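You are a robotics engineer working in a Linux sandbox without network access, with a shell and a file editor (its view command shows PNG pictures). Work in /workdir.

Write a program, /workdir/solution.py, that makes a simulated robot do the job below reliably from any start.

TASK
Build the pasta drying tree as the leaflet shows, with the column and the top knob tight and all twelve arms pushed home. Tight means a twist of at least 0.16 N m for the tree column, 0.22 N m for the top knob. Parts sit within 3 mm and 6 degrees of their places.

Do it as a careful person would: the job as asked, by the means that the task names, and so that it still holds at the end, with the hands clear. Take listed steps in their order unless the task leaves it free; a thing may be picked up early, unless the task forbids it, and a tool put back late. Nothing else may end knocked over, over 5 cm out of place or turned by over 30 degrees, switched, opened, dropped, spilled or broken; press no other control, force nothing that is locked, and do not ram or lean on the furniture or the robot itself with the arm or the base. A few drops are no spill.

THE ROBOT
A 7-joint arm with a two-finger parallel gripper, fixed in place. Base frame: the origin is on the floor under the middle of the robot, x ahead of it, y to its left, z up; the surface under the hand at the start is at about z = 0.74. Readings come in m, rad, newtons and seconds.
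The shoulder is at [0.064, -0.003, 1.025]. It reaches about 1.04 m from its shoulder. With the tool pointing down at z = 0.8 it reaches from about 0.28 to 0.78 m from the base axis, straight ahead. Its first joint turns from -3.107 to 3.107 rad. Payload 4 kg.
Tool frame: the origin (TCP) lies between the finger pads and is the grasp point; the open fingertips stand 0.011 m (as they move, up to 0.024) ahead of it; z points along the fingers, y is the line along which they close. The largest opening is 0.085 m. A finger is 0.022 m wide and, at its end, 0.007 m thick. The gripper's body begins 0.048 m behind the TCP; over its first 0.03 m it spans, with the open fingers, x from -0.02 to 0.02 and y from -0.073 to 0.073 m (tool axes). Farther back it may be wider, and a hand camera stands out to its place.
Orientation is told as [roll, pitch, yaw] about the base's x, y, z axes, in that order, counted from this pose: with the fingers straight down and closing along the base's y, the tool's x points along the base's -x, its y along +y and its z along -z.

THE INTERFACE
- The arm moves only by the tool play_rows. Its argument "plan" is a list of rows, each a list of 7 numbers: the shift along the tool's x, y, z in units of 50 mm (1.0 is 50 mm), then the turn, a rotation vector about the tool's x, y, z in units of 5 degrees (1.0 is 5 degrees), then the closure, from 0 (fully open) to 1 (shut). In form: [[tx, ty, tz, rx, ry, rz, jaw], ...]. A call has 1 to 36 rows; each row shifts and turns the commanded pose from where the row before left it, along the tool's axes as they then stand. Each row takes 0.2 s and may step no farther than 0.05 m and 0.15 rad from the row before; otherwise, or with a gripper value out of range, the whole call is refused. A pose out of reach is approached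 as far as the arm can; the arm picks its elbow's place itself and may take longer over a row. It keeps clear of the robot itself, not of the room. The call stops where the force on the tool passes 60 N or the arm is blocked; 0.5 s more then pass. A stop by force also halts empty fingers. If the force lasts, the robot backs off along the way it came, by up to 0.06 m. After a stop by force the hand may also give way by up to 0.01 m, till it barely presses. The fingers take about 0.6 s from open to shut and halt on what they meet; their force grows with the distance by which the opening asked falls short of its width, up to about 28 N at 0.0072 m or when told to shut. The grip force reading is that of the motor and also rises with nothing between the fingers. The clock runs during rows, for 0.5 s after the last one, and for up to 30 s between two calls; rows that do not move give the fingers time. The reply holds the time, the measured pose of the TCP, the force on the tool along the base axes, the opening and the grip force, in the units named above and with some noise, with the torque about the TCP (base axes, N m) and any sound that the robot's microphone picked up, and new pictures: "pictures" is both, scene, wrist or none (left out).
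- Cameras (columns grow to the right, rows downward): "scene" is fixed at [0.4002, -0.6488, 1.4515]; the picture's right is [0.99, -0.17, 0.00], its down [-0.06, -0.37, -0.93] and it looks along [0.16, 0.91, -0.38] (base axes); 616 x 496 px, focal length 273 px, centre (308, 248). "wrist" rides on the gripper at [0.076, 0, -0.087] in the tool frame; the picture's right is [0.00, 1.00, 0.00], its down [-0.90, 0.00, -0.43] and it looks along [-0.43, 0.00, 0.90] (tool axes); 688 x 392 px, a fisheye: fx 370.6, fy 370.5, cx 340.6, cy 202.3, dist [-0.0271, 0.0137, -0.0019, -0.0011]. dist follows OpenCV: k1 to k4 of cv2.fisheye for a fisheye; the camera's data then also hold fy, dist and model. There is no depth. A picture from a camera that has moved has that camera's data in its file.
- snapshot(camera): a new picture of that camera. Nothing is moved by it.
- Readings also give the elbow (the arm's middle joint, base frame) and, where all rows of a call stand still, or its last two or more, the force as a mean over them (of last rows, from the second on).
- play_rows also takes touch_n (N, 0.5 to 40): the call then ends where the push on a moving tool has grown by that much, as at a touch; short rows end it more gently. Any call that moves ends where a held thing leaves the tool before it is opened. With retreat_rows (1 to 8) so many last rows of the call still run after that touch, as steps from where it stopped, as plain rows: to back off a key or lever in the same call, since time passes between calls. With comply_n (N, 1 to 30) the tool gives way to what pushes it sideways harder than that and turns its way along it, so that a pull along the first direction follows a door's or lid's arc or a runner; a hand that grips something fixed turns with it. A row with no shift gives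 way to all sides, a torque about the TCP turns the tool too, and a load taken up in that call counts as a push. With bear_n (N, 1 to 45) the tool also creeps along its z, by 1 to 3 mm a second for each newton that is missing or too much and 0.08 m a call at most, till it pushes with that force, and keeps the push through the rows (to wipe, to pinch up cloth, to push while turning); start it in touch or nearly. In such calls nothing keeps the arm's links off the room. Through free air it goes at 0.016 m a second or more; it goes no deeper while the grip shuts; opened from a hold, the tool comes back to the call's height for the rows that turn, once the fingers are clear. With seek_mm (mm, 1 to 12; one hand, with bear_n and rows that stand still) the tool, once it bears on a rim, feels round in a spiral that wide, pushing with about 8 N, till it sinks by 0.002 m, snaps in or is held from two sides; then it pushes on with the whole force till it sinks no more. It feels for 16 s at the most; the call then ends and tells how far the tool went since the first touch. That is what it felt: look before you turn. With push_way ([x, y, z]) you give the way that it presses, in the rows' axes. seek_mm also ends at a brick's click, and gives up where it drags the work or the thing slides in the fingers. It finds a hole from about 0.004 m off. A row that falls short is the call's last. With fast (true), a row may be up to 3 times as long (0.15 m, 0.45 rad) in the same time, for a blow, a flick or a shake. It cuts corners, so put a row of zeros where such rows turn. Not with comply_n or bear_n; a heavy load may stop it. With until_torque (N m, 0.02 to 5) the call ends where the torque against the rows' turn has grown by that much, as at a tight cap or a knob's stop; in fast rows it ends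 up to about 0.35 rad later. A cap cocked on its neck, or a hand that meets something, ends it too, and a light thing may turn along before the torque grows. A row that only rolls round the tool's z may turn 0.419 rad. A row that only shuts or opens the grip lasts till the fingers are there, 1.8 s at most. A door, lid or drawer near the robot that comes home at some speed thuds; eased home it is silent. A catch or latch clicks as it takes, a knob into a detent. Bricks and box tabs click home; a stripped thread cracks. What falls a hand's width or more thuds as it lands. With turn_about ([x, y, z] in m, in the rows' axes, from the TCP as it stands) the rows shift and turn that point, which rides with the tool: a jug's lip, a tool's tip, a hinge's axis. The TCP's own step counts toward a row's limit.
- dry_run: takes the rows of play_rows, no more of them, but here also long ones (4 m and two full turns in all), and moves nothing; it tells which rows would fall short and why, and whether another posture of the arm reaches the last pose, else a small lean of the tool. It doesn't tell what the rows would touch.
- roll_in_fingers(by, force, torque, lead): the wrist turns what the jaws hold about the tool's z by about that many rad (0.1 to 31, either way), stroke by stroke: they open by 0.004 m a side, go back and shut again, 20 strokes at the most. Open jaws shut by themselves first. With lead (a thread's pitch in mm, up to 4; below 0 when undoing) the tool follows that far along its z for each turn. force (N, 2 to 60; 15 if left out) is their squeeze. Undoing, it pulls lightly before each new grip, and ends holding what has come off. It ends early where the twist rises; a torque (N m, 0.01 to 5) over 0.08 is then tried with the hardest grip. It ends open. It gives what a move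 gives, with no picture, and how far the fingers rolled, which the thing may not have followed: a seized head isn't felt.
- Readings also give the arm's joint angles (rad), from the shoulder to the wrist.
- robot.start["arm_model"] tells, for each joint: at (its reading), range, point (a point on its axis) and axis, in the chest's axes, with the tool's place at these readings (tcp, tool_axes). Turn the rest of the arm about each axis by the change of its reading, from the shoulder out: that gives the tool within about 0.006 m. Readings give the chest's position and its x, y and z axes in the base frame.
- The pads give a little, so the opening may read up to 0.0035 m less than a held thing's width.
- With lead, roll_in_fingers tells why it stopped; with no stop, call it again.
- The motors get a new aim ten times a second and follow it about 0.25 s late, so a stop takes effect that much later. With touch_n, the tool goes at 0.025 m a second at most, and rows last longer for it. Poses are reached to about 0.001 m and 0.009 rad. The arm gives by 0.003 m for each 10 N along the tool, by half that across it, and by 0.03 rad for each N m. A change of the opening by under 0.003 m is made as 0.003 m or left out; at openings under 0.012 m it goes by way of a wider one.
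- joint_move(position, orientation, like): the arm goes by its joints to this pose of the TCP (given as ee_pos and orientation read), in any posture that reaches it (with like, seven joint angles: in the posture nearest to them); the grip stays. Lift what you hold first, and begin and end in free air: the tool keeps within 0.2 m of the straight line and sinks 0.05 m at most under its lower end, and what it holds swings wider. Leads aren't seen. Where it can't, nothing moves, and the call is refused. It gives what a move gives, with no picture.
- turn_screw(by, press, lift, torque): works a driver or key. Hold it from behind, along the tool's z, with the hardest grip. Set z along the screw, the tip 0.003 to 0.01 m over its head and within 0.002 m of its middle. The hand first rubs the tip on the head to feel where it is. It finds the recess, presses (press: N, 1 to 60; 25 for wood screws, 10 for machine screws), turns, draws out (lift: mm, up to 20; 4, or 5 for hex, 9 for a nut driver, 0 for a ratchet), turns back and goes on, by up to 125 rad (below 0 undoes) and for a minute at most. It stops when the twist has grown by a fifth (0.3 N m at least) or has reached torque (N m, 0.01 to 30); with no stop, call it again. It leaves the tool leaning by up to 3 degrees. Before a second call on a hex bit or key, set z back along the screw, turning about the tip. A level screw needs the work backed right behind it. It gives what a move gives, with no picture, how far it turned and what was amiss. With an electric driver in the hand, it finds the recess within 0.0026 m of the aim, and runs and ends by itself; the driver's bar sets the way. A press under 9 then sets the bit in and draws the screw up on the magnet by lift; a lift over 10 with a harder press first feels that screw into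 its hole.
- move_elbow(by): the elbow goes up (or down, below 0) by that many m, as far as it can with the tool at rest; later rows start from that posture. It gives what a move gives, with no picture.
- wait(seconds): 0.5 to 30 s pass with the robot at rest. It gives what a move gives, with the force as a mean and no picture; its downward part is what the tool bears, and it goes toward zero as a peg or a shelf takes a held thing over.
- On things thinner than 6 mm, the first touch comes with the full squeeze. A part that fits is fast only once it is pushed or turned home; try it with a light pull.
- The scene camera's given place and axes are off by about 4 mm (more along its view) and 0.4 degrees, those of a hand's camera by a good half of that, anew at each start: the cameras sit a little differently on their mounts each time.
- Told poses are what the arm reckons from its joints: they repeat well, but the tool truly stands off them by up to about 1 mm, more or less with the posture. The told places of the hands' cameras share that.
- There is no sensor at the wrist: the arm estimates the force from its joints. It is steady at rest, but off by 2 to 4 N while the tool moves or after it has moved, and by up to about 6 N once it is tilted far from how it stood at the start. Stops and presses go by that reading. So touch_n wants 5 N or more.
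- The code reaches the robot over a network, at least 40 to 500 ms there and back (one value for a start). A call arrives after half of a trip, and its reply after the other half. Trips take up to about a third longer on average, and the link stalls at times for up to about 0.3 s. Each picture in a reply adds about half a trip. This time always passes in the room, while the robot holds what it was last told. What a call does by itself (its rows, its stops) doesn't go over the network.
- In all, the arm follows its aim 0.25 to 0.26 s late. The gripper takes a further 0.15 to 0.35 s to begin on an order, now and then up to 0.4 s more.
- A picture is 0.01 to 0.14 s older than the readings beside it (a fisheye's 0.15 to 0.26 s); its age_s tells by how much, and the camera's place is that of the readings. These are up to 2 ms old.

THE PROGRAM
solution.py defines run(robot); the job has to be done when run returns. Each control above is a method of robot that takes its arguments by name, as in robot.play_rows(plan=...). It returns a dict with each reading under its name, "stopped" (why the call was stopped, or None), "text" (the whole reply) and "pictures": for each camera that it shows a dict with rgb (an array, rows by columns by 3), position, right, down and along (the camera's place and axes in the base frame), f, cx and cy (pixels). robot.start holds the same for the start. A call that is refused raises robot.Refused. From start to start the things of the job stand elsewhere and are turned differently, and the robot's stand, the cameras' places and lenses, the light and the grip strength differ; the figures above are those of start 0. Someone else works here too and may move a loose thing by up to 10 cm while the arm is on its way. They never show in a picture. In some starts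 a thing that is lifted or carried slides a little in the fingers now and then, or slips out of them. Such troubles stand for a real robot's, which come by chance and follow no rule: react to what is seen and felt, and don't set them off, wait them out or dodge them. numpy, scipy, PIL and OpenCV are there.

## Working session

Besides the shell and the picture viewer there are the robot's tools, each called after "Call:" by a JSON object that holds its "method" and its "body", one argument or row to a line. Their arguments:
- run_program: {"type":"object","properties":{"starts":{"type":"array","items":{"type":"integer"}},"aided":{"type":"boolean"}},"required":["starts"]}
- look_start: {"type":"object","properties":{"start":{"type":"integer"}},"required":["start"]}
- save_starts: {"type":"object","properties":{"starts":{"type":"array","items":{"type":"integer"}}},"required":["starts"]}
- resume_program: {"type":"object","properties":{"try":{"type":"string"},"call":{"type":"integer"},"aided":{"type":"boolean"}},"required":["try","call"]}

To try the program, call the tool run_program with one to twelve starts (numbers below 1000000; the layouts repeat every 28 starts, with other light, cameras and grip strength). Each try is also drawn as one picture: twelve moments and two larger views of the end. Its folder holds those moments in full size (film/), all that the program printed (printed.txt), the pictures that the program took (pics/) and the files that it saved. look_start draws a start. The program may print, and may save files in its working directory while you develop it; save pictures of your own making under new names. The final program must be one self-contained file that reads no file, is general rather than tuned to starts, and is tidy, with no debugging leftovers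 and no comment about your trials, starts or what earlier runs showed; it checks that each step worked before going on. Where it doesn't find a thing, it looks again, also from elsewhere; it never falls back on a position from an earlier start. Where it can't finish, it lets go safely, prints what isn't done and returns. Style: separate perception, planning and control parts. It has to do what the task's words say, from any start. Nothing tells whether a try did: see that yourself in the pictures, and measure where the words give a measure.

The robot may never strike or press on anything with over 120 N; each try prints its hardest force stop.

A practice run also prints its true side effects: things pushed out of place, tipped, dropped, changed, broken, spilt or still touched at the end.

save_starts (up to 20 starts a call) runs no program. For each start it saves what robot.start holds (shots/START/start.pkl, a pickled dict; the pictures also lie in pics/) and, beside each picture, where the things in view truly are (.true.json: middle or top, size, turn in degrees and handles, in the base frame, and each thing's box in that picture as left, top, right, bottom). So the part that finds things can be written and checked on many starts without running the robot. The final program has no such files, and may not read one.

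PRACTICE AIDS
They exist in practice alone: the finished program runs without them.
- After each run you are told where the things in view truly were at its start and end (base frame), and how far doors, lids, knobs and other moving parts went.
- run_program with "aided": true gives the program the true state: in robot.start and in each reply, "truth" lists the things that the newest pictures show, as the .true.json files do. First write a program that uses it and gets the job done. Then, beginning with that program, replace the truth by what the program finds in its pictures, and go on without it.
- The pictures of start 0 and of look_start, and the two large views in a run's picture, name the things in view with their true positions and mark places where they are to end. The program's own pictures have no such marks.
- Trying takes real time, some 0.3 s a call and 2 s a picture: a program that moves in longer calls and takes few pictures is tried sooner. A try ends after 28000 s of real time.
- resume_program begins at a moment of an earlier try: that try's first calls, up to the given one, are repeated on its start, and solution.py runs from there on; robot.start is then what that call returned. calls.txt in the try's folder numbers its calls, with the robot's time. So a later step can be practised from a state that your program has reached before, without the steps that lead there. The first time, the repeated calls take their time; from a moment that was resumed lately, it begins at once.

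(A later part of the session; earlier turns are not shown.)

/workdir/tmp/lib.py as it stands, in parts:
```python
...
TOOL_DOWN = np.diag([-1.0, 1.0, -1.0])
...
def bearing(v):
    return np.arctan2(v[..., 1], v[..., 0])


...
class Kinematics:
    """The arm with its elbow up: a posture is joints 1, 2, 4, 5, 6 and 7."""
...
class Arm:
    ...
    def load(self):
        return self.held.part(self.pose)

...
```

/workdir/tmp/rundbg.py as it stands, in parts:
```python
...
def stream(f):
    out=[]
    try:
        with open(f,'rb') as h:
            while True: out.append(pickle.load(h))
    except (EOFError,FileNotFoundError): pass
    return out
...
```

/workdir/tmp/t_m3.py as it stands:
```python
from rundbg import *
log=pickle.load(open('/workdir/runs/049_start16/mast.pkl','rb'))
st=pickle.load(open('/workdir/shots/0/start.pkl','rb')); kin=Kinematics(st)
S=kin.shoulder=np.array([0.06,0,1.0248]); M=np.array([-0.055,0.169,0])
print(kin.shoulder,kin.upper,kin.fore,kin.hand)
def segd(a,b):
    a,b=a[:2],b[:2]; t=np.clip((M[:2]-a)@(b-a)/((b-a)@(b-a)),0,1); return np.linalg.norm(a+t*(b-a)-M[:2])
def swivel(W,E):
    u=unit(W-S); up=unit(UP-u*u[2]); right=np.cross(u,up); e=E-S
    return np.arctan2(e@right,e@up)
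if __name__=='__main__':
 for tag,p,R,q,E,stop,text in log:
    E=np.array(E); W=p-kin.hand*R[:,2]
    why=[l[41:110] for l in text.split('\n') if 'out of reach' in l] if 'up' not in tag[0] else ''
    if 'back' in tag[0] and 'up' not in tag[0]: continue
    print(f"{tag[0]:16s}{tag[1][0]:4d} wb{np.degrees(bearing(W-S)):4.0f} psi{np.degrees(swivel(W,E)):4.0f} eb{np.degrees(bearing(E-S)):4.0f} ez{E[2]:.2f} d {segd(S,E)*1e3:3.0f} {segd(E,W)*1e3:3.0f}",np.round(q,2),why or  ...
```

```bash
cd /workdir; python3 - <<'E'
import pickle,glob
d=pickle.load(open('shots/16/start.pkl','rb')) if glob.glob('shots/16/start.pkl') else None
print(glob.glob('shots/*'))
d=pickle.load(open(sorted(glob.glob('shots/*/start.pkl'))[0],'rb'))
print(d.keys()); print(d['text'][:3000]); 
import pprint; pprint.pprint(d['arm_model'])
E
cd tmp; python3 t_m3.py | head -150
```

```text
['shots/3', 'shots/8', 'shots/5', 'shots/9', 'shots/2', 'shots/11', 'shots/13', 'shots/6', 'shots/7', 'shots/0', 'shots/10', 'shots/12', 'shots/4', 'shots/1']
dict_keys(['stopped', 'text', 'time', 'ee_pos', 'orientation', 'force', 'ft_torque', 'width', 'grip_force', 'joint angles', 'elbow', 'chest position', 'chest axes', 'pictures', 'arm_model'])
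time: 0.0
ee_pos: [0.2868, 0.3282, 1.0042]
orientation: [0.001, -0.003, -0.002]
force: [0.0, 0.0, 0.0]
ft_torque: [0.0, 0.0, 0.0]
width: 0.0853
grip_force: 0.0
joint angles: [0.963, 0.255, -0.002, 1.7, 0.002, 1.182, 2.176]
elbow: [0.1251, 0.0841, 1.4319]
chest position: [-0.0002, -0.0001, 1.0248]
chest axes: [[1.0, 0.0, 0.0], [0.0, 1.0, 0.0], [0.0, 0.0, 1.0]]
{'at': [0.96325, 0.25569, -0.00087, 1.70065, 0.00192, 1.18141, 2.17555],
 'axis': [[0.0, 0.0, 1.0],
          [-0.8211, 0.5708, 0.0],
          [-0.1444, -0.2076, -0.9675],
          [-0.8216, 0.5701, 0.0002],
          [-0.5282, -0.7613, 0.376],
          [-0.822, 0.5695, -0.0016],
          [-0.0036, -0.0023, 1.0]],
 'point': [[0.06, 0.0, -0.1284],
           [0.0644, -0.0031, 0.0],
           [0.1, 0.037, 0.2035],
           [0.1251, 0.0843, 0.4071],
           [0.23, 0.2466, 0.3287],
           [0.2858, 0.3274, 0.2889],
           [0.2863, 0.3278, 0.1214]],
 'range': [[-3.05433, 3.05433],
           [-2.19911, 2.19911],
           [-3.05433, 3.05433],
           [0.03491, 2.53073],
           [-3.05433, 3.05433],
           [-2.04204, 2.04204],
           [-3.05433, 3.05433]],
 'slides': [False, False, False, False, False, False, False],
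 'tcp': [0.2868, 0.3282, -0.0206],
 'tool_axes': [[-1.0, 0.0012, -0.0036],
               [0.0011, 1.0, 0.0023],
               [0.0036, 0.0023, -1.0]]}
[0.06   0.     1.0248] 0.4207774471142673 0.31447311490809515 0.3095026494232319
in                75 wb  75 psi  -6 eb  85 ez1.42 d 129 129 [ 1.52  0.38  0.3   1.55 -0.12  1.23  0.11] 
in                85 wb  85 psi  -6 eb  92 ez1.37 d 109 128 [ 1.62  0.6   0.22  1.8  -0.18  0.75  0.17] 
in up             85 wb  85 psi  -6 eb  92 ez1.37 d 110 129 [ 1.62  0.61  0.22  1.8  -0.18  0.75  0.17] 
r45               85 wb  85 psi  -6 eb  92 ez1.37 d 109 128 [ 1.63  0.6   0.22  1.81 -0.18  0.75  0.16] 
r45               90 wb  90 psi  -5 eb  96 ez1.37 d  97 113 [ 1.7   0.6   0.19  1.81 -0.16  0.74  0.14] 
r45               95 wb  95 psi  -4 eb 100 ez1.37 d  84 100 [ 1.76  0.6   0.16  1.8  -0.13  0.74  0.12] 
r45              100 wb 100 psi   1 eb  98 ez1.37 d  89 104 [ 1.74  0.6  -0.    1.8   0.    0.74  0.  ] 
r45              105 wb 105 psi   5 eb  99 ez1.37 d  87 102 [ 1.75  0.61 -0.11  1.8   0.09  0.74 -0.08] 
r45              110 wb 110 psi   9 eb 100 ez1.37 d  84 101 [ 1.77  0.62 -0.22  1.8   0.19  0.74 -0.17] 
r45              115 wb 115 psi  12 eb 101 ez1.37 d  81 100 [ 1.78  0.63 -0.33  1.79  0.28  0.76 -0.25] 
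r45              120 wb 120 psi  17 eb 102 ez1.36 d  79 102 [ 1.8   0.65 -0.44  1.79  0.37  0.78 -0.34] 
r45              125 wb 125 psi  21 eb 103 ez1.35 d  75 103 [ 1.82  0.68 -0.55  1.78  0.47  0.81 -0.41] 
r45              130 wb 130 psi  24 eb 105 ez1.35 d  66 100 [ 1.86  0.7  -0.63  1.78  0.54  0.83 -0.48] 
r45              135 wb 135 psi  27 eb 108 ez1.34 d  58 100 [ 1.9   0.73 -0.7   1.78  0.6   0.86 -0.53] 
r45              140 wb 140 psi  31 eb 110 ez1.33 d  49 100 [ 1.95  0.76 -0.78  1.78  0.66  0.89 -0.58] 
r45              145 wb 145 psi  42 eb 109 ez1.30 d  53 126 [ 1.93  0.86 -1.    1.78  0.85  1.   -0.74] 
r45              150 wb 149 psi  61 eb 108 ez1.24 d  58 162 [ 1.91  1.06 -1.31  1.78  1.1   1.24 -0.94] ["m can: row 2 (row 2: the arm would meet the robot's body; short by 0."]
r45 back up      145 wb 145 psi  42 eb 109 ez1.30 d  55 127 [ 1.92  0.87 -1.01  1.78  0.87  1.02 -0.76] 
r45 back up      135 wb 135 psi  31 eb 105 ez1.33 d  66 111 [ 1.86  0.76 -0.78  1.78  0.66  0.89 -0.58] 
r45 back up      125 wb 125 psi  24 eb 100 ez1.35 d  84 116 [ 1.77  0.7  -0.63  1.78  0.55  0.83 -0.49] 
r45 back up      115 wb 115 psi  19 eb  95 ez1.36 d 101 128 [ 1.68  0.66 -0.49  1.78  0.41  0.8  -0.36] 
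r45 back up      105 wb 105 psi  11 eb  92 ez1.37 d 109 131 [ 1.63  0.63 -0.3   1.79  0.25  0.77 -0.22] 
r45 back up       95 wb  95 psi  10 eb  83 ez1.37 d 134 160 [ 1.48  0.62 -0.26  1.8   0.22  0.75 -0.2 ] 
r45 back up       85 wb  85 psi   9 eb  75 ez1.37 d 154 189 [ 1.34  0.62 -0.22  1.79  0.19  0.75 -0.18] 
r45 back up       85 wb  85 psi   9 eb  75 ez1.37 d 154 189 [ 1.34  0.62 -0.22  1.79  0.19  0.76 -0.18] 
r35               85 wb  85 psi   7 eb  74 ez1.40 d 157 168 [ 1.32  0.47 -0.21  2.09  0.16  0.58 -0.16] 
r35               90 wb  90 psi   7 eb  78 ez1.40 d 147 154 [ 1.4   0.48 -0.23  2.1   0.18  0.58 -0.18] 
r35               95 wb  95 psi   8 eb  82 ez1.40 d 137 140 [ 1.46  0.48 -0.25  2.09  0.2   0.6  -0.2 ] 
r35              100 wb 100 psi   9 eb  86 ez1.40 d 125 125 [ 1.54  0.48 -0.28  2.09  0.22  0.6  -0.22] 
r35              105 wb 105 psi   9 eb  90 ez1.40 d 114 111 [ 1.61  0.48 -0.3   2.09  0.24  0.6  -0.24] 
r35              110 wb 110 psi  12 eb  91 ez1.39 d 112 105 [ 1.62  0.5  -0.4   2.09  0.33  0.61 -0.32] 
r35              115 wb 115 psi  17 eb  91 ez1.39 d 113 101 [ 1.61  0.53 -0.53  2.08  0.44  0.64 -0.44] 
r35              120 wb 120 psi  21 eb  90 ez1.38 d 114  98 [ 1.61  0.56 -0.67  2.08  0.56  0.68 -0.56] 
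r35              125 wb 125 psi  25 eb  91 ez1.37 d 111  94 [ 1.63  0.6  -0.77  2.08  0.65  0.72 -0.65] 
r35              130 wb 130 psi  30 eb  93 ez1.36 d 106  91 [ 1.66  0.64 -0.87  2.08  0.74  0.76 -0.73] 
r35              135 wb 135 psi  33 eb  96 ez1.35 d  98  88 [ 1.7   0.68 -0.95  2.08  0.79  0.8  -0.78] 
r35              140 wb 140 psi  38 eb  98 ez1.34 d  91  90 [ 1.74  0.73 -1.04  2.07  0.87  0.86 -0.86] 
r35              145 wb 145 psi  40 eb 102 ez1.33 d  77  89 [ 1.81  0.76 -1.08  2.07  0.9   0.88 -0.89] 
r35              150 wb 150 psi  44 eb 105 ez1.32 d  67  93 [ 1.87  0.8  -1.15  2.07  0.95  0.94 -0.94] 
r35              155 wb 155 psi  50 eb 108 ez1.30 d  57 104 [ 1.92  0.88 -1.25  2.07  1.02  1.03 -1.01] 
r35              160 wb 155 psi  50 eb 108 ez1.30 d  56 104 [ 1.92  0.88 -1.25  2.07  1.02  1.03 -1.01] ["m can: row 1 (row 1: the arm would meet the robot's body; short by 0."]
r35 back up      155 wb 155 psi  50 eb 109 ez1.30 d  55 103 [ 1.92  0.87 -1.25  2.08  1.03  1.02 -1.02] 
r35 back up      145 wb 145 psi  41 eb 102 ez1.33 d  78  90 [ 1.8   0.77 -1.1   2.07  0.91  0.9  -0.9 ] 
r35 back up      135 wb 135 psi  34 eb  95 ez1.35 d 100  91 [ 1.69  0.69 -0.97  2.08  0.81  0.82 -0.81] 
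r35 back up      125 wb 125 psi  26 eb  91 ez1.37 d 112  96 [ 1.62  0.61 -0.79  2.08  0.66  0.72 -0.66] 
r35 back up      115 wb 115 psi  21 eb  86 ez1.38 d 127 113 [ 1.53  0.56 -0.66  2.08  0.55  0.68 -0.55] 
r35 back up      105 wb 105 psi  16 eb  81 ez1.39 d 139 134 [ 1.45  0.52 -0.51  2.08  0.42  0.64 -0.41] 
r35 back up       95 wb  95 psi   9 eb  81 ez1.40 d 139 143 [ 1.45  0.48 -0.27  2.09  0.23  0.6  -0.22] 
r35 back up       85 wb  85 psi   7 eb  73 ez1.40 d 159 170 [ 1.31  0.48 -0.23  2.09  0.19  0.6  -0.19] 
r35 back up       85 wb  85 psi   7 eb  73 ez1.40 d 159 170 [ 1.31  0.48 -0.23  2.09  0.19  0.6  -0.19] 
r52               85 wb  85 psi   9 eb  77 ez1.34 d 151 208 [ 1.36  0.74 -0.21  1.54  0.18  0.88 -0.14] 
r52               90 wb  90 psi  10 eb  81 ez1.34 d 140 193 [ 1.43  0.74 -0.23  1.53  0.19  0.9  -0.15] 
r52               95 wb  95 psi  11 eb  85 ez1.34 d 129 180 [ 1.5   0.74 -0.25  1.54  0.21  0.88 -0.17] 
r52              100 wb 100 psi  12 eb  90 ez1.34 d 116 164 [ 1.58  0.74 -0.27  1.53  0.23  0.9  -0.18] 
r52              105 wb 105 psi  13 eb  94 ez1.34 d 104 150 [ 1.66  0.75 -0.29  1.54  0.25  0.9  -0.2 ] 
r52              110 wb 110 psi  14 eb  98 ez1.33 d  90 136 [ 1.74  0.75 -0.31  1.54  0.27  0.9  -0.21] 
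r52              115 wb 115 psi  15 eb 102 ez1.33 d  76 123 [ 1.81  0.75 -0.33  1.53  0.29  0.9  -0.23] 
r52              120 wb 120 psi  15 eb 107 ez1.33 d  61 111 [ 1.88  0.76 -0.35  1.53  0.3   0.9  -0.24] 
r52              125 wb 125 psi  16 eb 111 ez1.33 d  46 101 [ 1.96  0.76 -0.37  1.53  0.32  0.91 -0.26] 
r52              130 wb 130 psi  24 eb 110 ez1.32 d  49 112 [ 1.95  0.8  -0.55  1.53  0.48  0.95 -0.38] 
r52              135 wb 135 psi  34 eb 109 ez1.30 d  53 133 [ 1.93  0.87 -0.77  1.52  0.67  1.03 -0.51] 
r52              140 wb 140 psi  48 eb 108 ez1.26 d  58 164 [ 1.91  1.   -1.04  1.52  0.9   1.17 -0.67] 
r52              145 wb 144 psi  73 eb 107 ez1.17 d  61 204 [ 1.89  1.24 -1.44  1.52  1.23  1.47 -0.86] ["m can: row 2 (row 2: the arm would meet the robot's body; short by 0."]
r52 back up      140 wb 139 psi  48 eb 108 ez1.26 d  59 162 [ 1.9   0.98 -1.02  1.52  0.89  1.15 -0.67] 
r52 back up      130 wb 130 psi  27 eb 108 ez1.31 d  56 123 [ 1.91  0.82 -0.62  1.52  0.55  0.97 -0.43] 
r52 back up      120 wb 120 psi  13 eb 109 ez1.33 d  55 105 [ 1.92  0.75 -0.3   1.54  0.26  0.9  -0.2 ] 
r52 back up      110 wb 110 psi  12 eb 100 ez1.33 d  86 130 [ 1.76  0.74 -0.27  1.54  0.23  0.89 -0.18] 
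r52 back up      100 wb 100 psi  11 eb  91 ez1.34 d 113 159 [ 1.6   0.74 -0.23  1.54  0.2   0.89 -0.16] 
r52 back up       90 wb  90 psi   9 eb  82 ez1.34 d 137 189 [ 1.45  0.74 -0.2   1.54  0.17  0.88 -0.13] 
r52 back up       85 wb  85 psi   8 eb  78 ez1.34 d 148 204 [ 1.38  0.74 -0.18  1.53  0.16  0.9  -0.13] 
in               100 wb 100 psi  10 eb  91 ez1.35 d 112 150 [ 1.61  0.7  -0.22  1.61  0.19  0.85 -0.16] 
in               118 wb 118 psi  13 eb 106 ez1.34 d  65 103 [ 1.87  0.71 -0.3   1.61  0.26  0.86 -0.21] 
r62              118 wb 118 psi  18 eb 108 ez1.27 d  56 157 [ 1.91  0.96 -0.34  1.09  0.31  1.14 -0.18] 
r62              123 wb 123 psi  28 eb 108 ez1.25 d  56 165 [ 1.91  1.   -0.56  1.08  0.5   1.18 -0.29] 
r62              128 wb 128 psi  43 eb 108 ez1.23 d  58 182 [ 1.9   1.08 -0.83  1.08  0.75  1.27 -0.41] 
r62              133 wb 133 psi  72 eb 107 ez1.15 d  61 215 [ 1.89  1.28 -1.34  1.07  1.21  1.52 -0.6 ] 
r62              138 wb 133 psi  72 eb 107 ez1.15 d  60 215 [ 1.89  1.28 -1.34  1.07  1.2   1.52 -0.6 ] ["m can: row 1 (row 1: the arm would meet the robot's body; short by 0."]
r62 back up      133 wb 133 psi  72 eb 107 ez1.15 d  61 215 [ 1.89  1.28 -1.34  1.06  1.21  1.52 -0.58] 
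r62 back up      123 wb 123 psi  33 eb 106 ez1.25 d  63 176 [ 1.87  1.03 -0.65  1.07  0.58  1.22 -0.32] 
r62 back up      118 wb 118 psi  20 eb 108 ez1.27 d  59 160 [ 1.89  0.97 -0.38  1.08  0.33  1.15 -0.19] 
r72              118 wb 118 psi  58 eb 107 ez1.14 d  60 218 [ 1.89  1.31 -1.    0.48  0.96  1.56 -0.24] ["m can: row 4 (row 4: the arm would meet the robot's body; short by 0."]
r72 back up      118 wb 118 psi  58 eb 107 ez1.14 d  59 218 [ 1.9   1.31 -1.    0.48  0.96  1.56 -0.24] 
in               118 wb 118 psi  50 eb  83 ez1.26 d 134 218 [ 1.48  0.99 -1.09  1.6   0.94  1.16 -0.73] 
in               100 wb 100 psi  48 eb  66 ez1.27 d 174 273 [ 1.18  0.97 -1.06  1.59  0.91  1.14 -0.7 ] 
in                90 wb  90 psi  47 eb  56 ez1.27 d 189 305 [ 1.01  0.96 -1.04  1.6   0.9   1.12 -0.71] 
lean in           90 wb  90 psi  33 eb  55 ez1.33 d 192 212 [ 0.98  0.78 -0.85  2.16  2.05  0.57 -1.85] 
lean in           95 wb  95 psi  35 eb  59 ez1.32 d 186 194 [ 1.05  0.79 -0.88  2.16  2.04  0.6  -1.84] 
lean in          100 wb 100 psi  35 eb  64 ez1.32 d 178 178 [ 1.14  0.8  -0.89  2.16  2.04  0.61 -1.83] 
lean in          105 wb 105 psi  37 eb  67 ez1.32 d 171 166 [ 1.2   0.81 -0.92  2.16  2.03  0.62 -1.82] 
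lean in          110 wb 110 psi  37 eb  72 ez1.32 d 162 152 [ 1.28  0.82 -0.93  2.17  2.04  0.63 -1.82] 
lean in          115 wb 115 psi  39 eb  76 ez1.31 d 152 141 [ 1.36  0.83 -0.95  2.17  2.04  0.66 -1.81] 
lean in          120 wb 120 psi  38 eb  81 ez1.31 d 139 132 [ 1.45  0.83 -0.95  2.16  2.01  0.65 -1.79] 
lean in          125 wb 125 psi  40 eb  86 ez1.31 d 127 123 [ 1.52  0.85 -0.98  2.17  2.02  0.68 -1.78] 
lean in          130 wb 130 psi  41 eb  90 ez1.30 d 114 117 [ 1.6   0.86 -1.    2.16  2.01  0.7  -1.77] 
lean in          135 wb 135 psi  41 eb  95 ez1.30 d 100 112 [ 1.69  0.86 -1.    2.16  2.01  0.7  -1.77] 
lean in          140 wb 140 psi  43 eb 100 ez1.30 d  85 109 [ 1.76  0.88 -1.02  2.17  2.01  0.72 -1.76] 
lean in          145 wb 145 psi  44 eb 104 ez1.29 d  71 108 [ 1.84  0.89 -1.04  2.16  2.    0.74 -1.75] 
lean in          150 wb 150 psi  44 eb 109 ez1.29 d  55 107 [ 1.92  0.89 -1.04  2.16  2.    0.74 -1.74] 
lean in          155 wb 154 psi  59 eb 107 ez1.23 d  59 126 [ 1.9   1.08 -1.28  2.16  1.97  0.97 -1.6 ] ["m can: row 2 (row 2: the arm would meet the robot's body; short by 0."]
lean in back up  150 wb 149 psi  42 eb 109 ez1.30 d  54 105 [ 1.92  0.88 -1.02  2.16  2.    0.71 -1.75] 
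lean in back up  140 wb 140 psi  32 eb 105 ez1.33 d  67  94 [ 1.86  0.77 -0.83  2.16  2.06  0.56 -1.87] 
lean in back up  130 wb 130 psi  28 eb  98 ez1.34 d  89 101 [ 1.74  0.73 -0.75  2.17  2.1   0.5  -1.94] 
lean in back up  120 wb 120 psi  19 eb  96 ez1.36 d  96 106 [ 1.7   0.66 -0.54  2.18  2.27  0.39 -2.17] 
lean in back up  110 wb 110 psi  14 eb  92 ez1.37 d 108 122 [ 1.64  0.62 -0.38  2.17  2.42  0.3  -2.35] 
lean in back up  100 wb 100 psi   6 eb  92 ez1.38 d 109 124 [ 1.63  0.58 -0.16  2.18  2.81  0.23 -2.78] 
lean in back up   90 wb  90 psi  10 eb  77 ez1.37 d 150 178 [ 1.37  0.6  -0.27  2.18  2.58  0.26 -2.52] 
lean in back up   90 wb  90 psi  10 eb  78 ez1.37 d 148 176 [ 1.38  0.6  -0.26  2.18  2.57  0.26 -2.52] 
in                90 wb  90 psi  63 eb  50 ez1.22 d 196 314 [ 0.91  1.11 -1.32  1.67  1.12  1.29 -0.88] 
lean right        90 wb  68 psi  87 eb  30 ez1.06 d 204 429 [ 0.56  1.49 -1.56  1.56  0.87  1.23 -0.43] 
lean right        95 wb  72 psi  88 eb  35 ez1.06 d 204 413 [ 0.64  1.5  -1.56  1.56  0.87  1.23 -0.43] 
lean right       100 wb  77 psi  87 eb  40 ez1.07 d 203 394 [ 0.73  1.49 -1.55  1.56  0.86  1.22 -0.42] 
lean right       105 wb  82 psi  87 eb  45 ez1.06 d 201 377 [ 0.82  1.49 -1.55  1.56  0.86  1.22 -0.42] 
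lean right       110 wb  87 psi  88 eb  50 ez1.06 d 197 360 [ 0.9   1.5  -1.56  1.56  0.87  1.22 -0.43] 
lean right       115 wb  92 psi  87 eb  55 ez1.07 d 191 343 [ 0.99  1.49 -1.55  1.56  0.85  1.22 -0.41] 
lean right       120 wb  98 psi  87 eb  60 ez1.06 d 183 326 [ 1.08  1.49 -1.56  1.56  0.87  1.23 -0.42] 
lean right       125 wb 102 psi  87 eb  65 ez1.06 d 175 311 [ 1.17  1.49 -1.56  1.56  0.87  1.22 -0.43] 
lean right       130 wb 107 psi  86 eb  70 ez1.07 d 165 296 [ 1.25  1.49 -1.55  1.56  0.86  1.22 -0.42] 
lean right       135 wb 112 psi  87 eb  75 ez1.06 d 154 282 [ 1.34  1.49 -1.56  1.56  0.87  1.22 -0.42] 
lean right       140 wb 117 psi  87 eb  80 ez1.07 d 142 270 [ 1.42  1.49 -1.55  1.56  0.86  1.21 -0.42] 
lean right       145 wb 122 psi  87 eb  85 ez1.07 d 129 258 [ 1.52  1.49 -1.55  1.56  0.86  1.22 -0.42] 
lean right       150 wb 127 psi  87 eb  90 ez1.06 d 115 247 [ 1.6   1.49 -1.56  1.57  0.87  1.22 -0.43] 
lean right       155 wb 132 psi  86 eb  95 ez1.07 d  99 238 [ 1.69  1.48 -1.54  1.56  0.85  1.22 -0.42] 
lean right       160 wb 138 psi  86 eb 100 ez1.07 d  83 231 [ 1.78  1.48 -1.55  1.56  0.85  1.22 -0.42] 
lean right back up 160 wb 137 psi  49 eb 107 ez1.22 d  61 189 [ 1.89  1.1  -0.97  1.56  0.19  0.96  0.11] 
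lean right back up 150 wb 127 psi  29 eb 106 ez1.27 d  65 161 [ 1.87  0.95 -0.62  1.57 -0.22  0.96  0.45] 
lean right back up 140 wb 117 psi  10 eb 109 ez1.30 d  53 131 [ 1.92  0.86 -0.21  1.58 -0.57  1.06  0.74] 
lean right back up 130 wb 107 psi   8 eb 101 ez1.30 d  81 152 [ 1.78  0.85 -0.16  1.58 -0.6   1.08  0.76] 
lean right back up 120 wb  98 psi   6 eb  93 ez1.30 d 107 177 [ 1.64  0.85 -0.11  1.58 -0.64  1.1   0.79] 
lean right back up 110 wb  87 psi   5 eb  83 ez1.30 d 134 209 [ 1.47  0.85 -0.08  1.59 -0.66  1.11  0.81] 
lean right back up 100 wb  77 psi   2 eb  75 ez1.30 d 154 236 [ 1.33  0.84 -0.02  1.59 -0.7   1.13  0.83] 
lean right back up  90 wb  67 psi   0 eb  67 ez1.30 d 171 265 [ 1.19  0.84  0.03  1.59 -0.73  1.15  0.86] 
lean right back up  90 wb  67 psi   0 eb  67 ez1.30 d 171 265 [ 1.19  0.84  0.03  1.59 -0.73  1.15  0.86] 
in                85 wb  85 psi -12 eb  99 ez1.36 d  88 109 [ 1.74  0.62  0.4   1.8  -0.33  0.78  0.3 ] 
in                85 wb  85 psi  -4 eb  92 ez1.42 d 116 114 [ 1.64  0.32  0.24  1.29 -0.08  1.53  0.07] 
high              85 wb  85 psi  -4 eb  92 ez1.42 d 116 114 [ 1.64  0.32  0.24  1.3  -0.07  1.52  0.07] 
high              90 wb  90 psi  -1 eb  93 ez1.42 d 114 109 [ 1.66  0.32  0.13  1.29 -0.04  1.52  0.04] 
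high              95 wb  95 psi   1 eb  93 ez1.42 d 113 104 [ 1.66  0.33  0.02  1.29 -0.    1.52  0.  ] 
high             100 wb  96 psi   1 eb  94 ez1.42 d 111 100 [ 1.68  0.32  0.    1.29 -0.    1.52  0.  ] ["m can: row 1 (row 1: the arm would meet the robot's body; short by 0."]
high back up      95 wb  95 psi   1 eb  93 ez1.42 d 113 104 [ 1.66  0.33  0.01  1.28 -0.    1.53  0.01] 
high back up      85 wb  85 psi  -0 eb  85 ez1.42 d 130 129 [ 1.53  0.33  0.07  1.29 -0.02  1.53  0.02] 
high back up      85 wb  85 psi  -0 eb  85 ez1.42 d 130 129 [ 1.53  0.33  0.07  1.29 -0.02  1.53  0.02] 
high near         85 wb  85 psi   4 eb  63 ez1.44 d 186 142 [ 1.2   0.12 -0.32  1.56  0.04  1.46 -0.04] 
high near         90 wb  90 psi   5 eb  65 ez1.44 d 183 128 [ 1.25  0.13 -0.36  1.55  0.04  1.46 -0.05] 
high near         95 wb  95 psi  10 eb  52 ez1.44 d 194 125 [ 1.01  0.17 -0.76  1.55  0.12  1.47 -0.13] 
high near        100 wb 100 psi  15 eb  50 ez1.44 d 197 118 [ 0.96  0.21 -0.96  1.54  0.18  1.48 -0.18] 
high near        105 wb 105 psi  19 eb  50 ez1.43 d 196 108 [ 0.97  0.25 -1.1   1.54  0.22  1.49 -0.24] 
high near        110 wb 110 psi  22 eb  53 ez1.43 d 194  97 [ 1.    0.28 -1.2   1.54  0.27  1.5  -0.29] 
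high near        115 wb 115 psi  24 eb  56 ez1.43 d 190  84 [ 1.06  0.3  -1.26  1.54  0.29  1.5  -0.31] 
high near        120 wb 120 psi  31 eb  60 ez1.42 d 184  77 [ 1.11  0.37 -1.38  1.54  0.36  1.53 -0.4 ] Exception ignored on flushing sys.stdout:
BrokenPipeError: [Errno 32] Broken pipe
```

```bash
cd /workdir/tmp; python3 t_m3.py > /tmp/m3.txt; tail -n +150 /tmp/m3.txt; cd ..; grep -l "robot's body" runs/*/trace.txt; grep -h "robot's body" runs/04[0-8]*/trace.txt | cut -c1-200 | head -20; grep -o "row 1: the arm[^)]*" runs/049_start16/trace.txt | head; du -sh runs; df -h /workdir | tail -1
```

```text
high near        120 wb 120 psi  31 eb  60 ez1.42 d 184  77 [ 1.11  0.37 -1.38  1.54  0.36  1.53 -0.4 ] 
high near        125 wb 125 psi  45 eb  65 ez1.39 d 176  86 [ 1.18  0.52 -1.59  1.54  0.52  1.61 -0.58] 
high near        130 wb 130 psi  52 eb  71 ez1.38 d 164  82 [ 1.29  0.59 -1.68  1.54  0.59  1.66 -0.66] 
high near        135 wb 135 psi  58 eb  77 ez1.36 d 150  81 [ 1.4   0.65 -1.75  1.54  0.65  1.71 -0.74] 
high near        140 wb 140 psi  64 eb  83 ez1.35 d 134  82 [ 1.51  0.71 -1.82  1.54  0.7   1.75 -0.8 ] 
high near        145 wb 145 psi  70 eb  90 ez1.33 d 114  85 [ 1.62  0.77 -1.88  1.54  0.75  1.81 -0.87] 
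high near        150 wb 150 psi  73 eb  96 ez1.32 d  96  86 [ 1.73  0.8  -1.91  1.54  0.78  1.84 -0.91] 
high near        155 wb 155 psi  76 eb 103 ez1.31 d  76  91 [ 1.83  0.83 -1.95  1.54  0.8   1.87 -0.94] 
high near        160 wb 158 psi  75 eb 105 ez1.32 d  67  87 [ 1.88  0.82 -1.94  1.54  0.8   1.86 -0.93] ["m can: row 2 (row 2: the arm would meet the robot's body; short by 0."]
high near back up 155 wb 154 psi  75 eb 101 ez1.31 d  80  89 [ 1.81  0.83 -1.94  1.54  0.79  1.86 -0.93] 
high near back up 145 wb 145 psi  69 eb  90 ez1.33 d 114  85 [ 1.62  0.77 -1.88  1.54  0.75  1.81 -0.87] 
high near back up 135 wb 135 psi  58 eb  77 ez1.36 d 150  82 [ 1.4   0.66 -1.76  1.54  0.65  1.72 -0.74] 
high near back up 125 wb 125 psi  45 eb  65 ez1.39 d 176  85 [ 1.19  0.52 -1.6   1.54  0.52  1.61 -0.58] 
high near back up 115 wb 115 psi  32 eb  54 ez1.42 d 192  96 [ 1.02  0.38 -1.4   1.54  0.38  1.54 -0.41] 
high near back up 105 wb 105 psi  25 eb  46 ez1.43 d 200 120 [ 0.88  0.31 -1.28  1.54  0.3   1.51 -0.32] 
high near back up  95 wb  95 psi  17 eb  43 ez1.44 d 202 139 [ 0.84  0.23 -1.02  1.54  0.2   1.49 -0.21] 
high near back up  85 wb  85 psi   3 eb  67 ez1.44 d 183 139 [ 1.29  0.12 -0.22  1.56  0.02  1.46 -0.02] 
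high near back up  85 wb  85 psi   3 eb  67 ez1.44 d 183 139 [ 1.29  0.12 -0.22  1.56  0.02  1.46 -0.03] 
runs/048_start16/trace.txt
runs/049_start16/trace.txt
[12 20s c0]    ! play_rows out of reach, approached as far as the arm can: row 3 (row 3: the arm would meet the robot's body
[14 22s c0]    ! play_rows out of reach, approached as far as the arm can: row 1 (row 1: the arm would meet the robot's body
[16 24s c0]    ! play_rows out of reach, approached as far as the arm can: row 1 (row 1: the arm would meet the robot's body
[17 24s c0]    ! play_rows out of reach, approached as far as the arm can: row 1 (row 1: the arm would meet the robot's body
[19 26s c0]    ! play_rows out of reach, approached as far as the arm can: row 1 (row 1: the arm would meet the robot's body
[21 28s c0]    ! play_rows out of reach, approached as far as the arm can: row 1 (row 1: the arm would meet the robot's body
[23 29s c0]    ! play_rows out of reach, approached as far as the arm can: row 1 (row 1: the arm would meet the robot's body
[24 30s c0]    ! play_rows out of reach, approached as far as the arm can: row 1 (row 1: the arm would meet the robot's body
[26 32s c0]    ! play_rows out of reach, approached as far as the arm can: row 1 (row 1: the arm would meet the robot's body
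[28 33s c0]    ! play_rows out of reach, approached as far as the arm can: row 1 (row 1: the arm would meet the robot's body
[30 35s c0]    ! play_rows out of reach, approached as far as the arm can: row 1 (row 1: the arm would meet the robot's body
[31 36s c0]    ! play_rows out of reach, approached as far as the arm can: row 1 (row 1: the arm would meet the robot's body
[33 37s c0]    ! play_rows out of reach, approached as far as the arm can: row 1 (row 1: the arm would meet the robot's body
[35 39s c0]    ! play_rows out of reach, approached as far as the arm can: row 1 (row 1: the arm would meet the robot's body
[37 40s c0]    ! play_rows out of reach, approached as far as the arm can: row 1 (row 1: the arm would meet the robot's body
[38 41s c0]    ! play_rows out of reach, approached as far as the arm can: row 1 (row 1: the arm would meet the robot's body
[40 43s c0]    ! play_rows out of reach, approached as far as the arm can: row 1 (row 1: the arm would meet the robot's body
[42 44s c0]    ! play_rows out of reach, approached as far as the arm can: row 1 (row 1: the arm would meet the robot's body
[44 46s c0]    ! play_rows out of reach, approached as far as the arm can: row 1 (row 1: the arm would meet the robot's body
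[45 47s c0]    ! play_rows out of reach, approached as far as the arm can: row 1 (row 1: the arm would meet the robot's body
row 1: the arm would meet the robot's body
row 1: the arm would meet the robot's body
row 1: the arm would meet the robot's body
row 1: the arm would meet the robot's body
1.6G	runs
/dev/vda        252G  3.2G   78G   4% /
```

```bash
cd /workdir/tmp; cat > t_m4.py <<'E'
from rundbg import *
import os
st=pickle.load(open('/workdir/shots/0/start.pkl','rb')); kin=Kinematics(st)
S=kin.shoulder
rows=[]
for d in sorted(glob.glob('/workdir/runs/04*')):
    cs=stream(d+'/calls.pkl')
    if not cs: continue
    out=[]
    for c in cs:
        r=c['r']
        if 'ee_pos' not in r: continue
        R=Rotation.from_euler('xyz',r['orientation']).as_matrix()@TOOL_DOWN
        W=np.array(r['ee_pos'])-kin.hand*R[:,2]
        out.append(np.r_[r['elbow'],W,r['ee_pos'],"robot's body" in r['text']])
    out=np.array(out); rows.append(out)
    wb=np.degrees(bearing(out[:,3:6]-S))
    print(d.split('/')[-1],len(out),'wrist bearing',wb.min().round(),wb.max().round(),'wz max',out[:,5].max().round(2),'body',int(out[:,9].sum()))
np.save('postures.npy',np.vstack(rows))
E
python3 t_m4.py; ls /workdir/runs/049_start16 /workdir/runs/049_start16/film
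```

```text
040_start0 285 wrist bearing -30.0 111.0 wz max 1.42 body 0
041_start0 270 wrist bearing -30.0 111.0 wz max 1.42 body 0
041_start1 350 wrist bearing -90.0 76.0 wz max 1.42 body 0
041_start2 706 wrist bearing -93.0 67.0 wz max 1.43 body 0
041_start3 395 wrist bearing -32.0 87.0 wz max 1.43 body 0
042_start4 748 wrist bearing -69.0 68.0 wz max 1.47 body 0
042_start5 795 wrist bearing -75.0 85.0 wz max 1.47 body 0
043_start3 213 wrist bearing -25.0 102.0 wz max 1.47 body 0
043_start5 239 wrist bearing -87.0 79.0 wz max 1.47 body 0
044_start31 513 wrist bearing -33.0 101.0 wz max 1.43 body 0
044_start33 724 wrist bearing -83.0 85.0 wz max 1.43 body 0
045_start6 77 wrist bearing -67.0 71.0 wz max 1.47 body 0
045_start8 81 wrist bearing -78.0 60.0 wz max 1.47 body 0
046_start10 441 wrist bearing -82.0 70.0 wz max 1.47 body 0
046_start8 416 wrist bearing -86.0 66.0 wz max 1.47 body 0
047_start14 610 wrist bearing -30.0 126.0 wz max 1.43 body 0
047_start15 662 wrist bearing -15.0 124.0 wz max 1.43 body 0
048_start16 58 wrist bearing 69.0 139.0 wz max 1.41 body 27
048_start17 711 wrist bearing -90.0 81.0 wz max 1.47 body 0
049_start16 223 wrist bearing 67.0 158.0 wz max 1.41 body 9
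/workdir/runs/049_start16:
calls.pkl
calls.txt
film
film.png
mast.pkl
pics
printed.txt
solution.py
trace.txt

/workdir/runs/049_start16/film:
00_0s.png
01_17s.png
02_39s.png
03_56s.png
04_78s.png
05_95s.png
06_121s.png
07_143s.png
08_177s.png
09_208s.png
10_259s.png
11_291s.png
```

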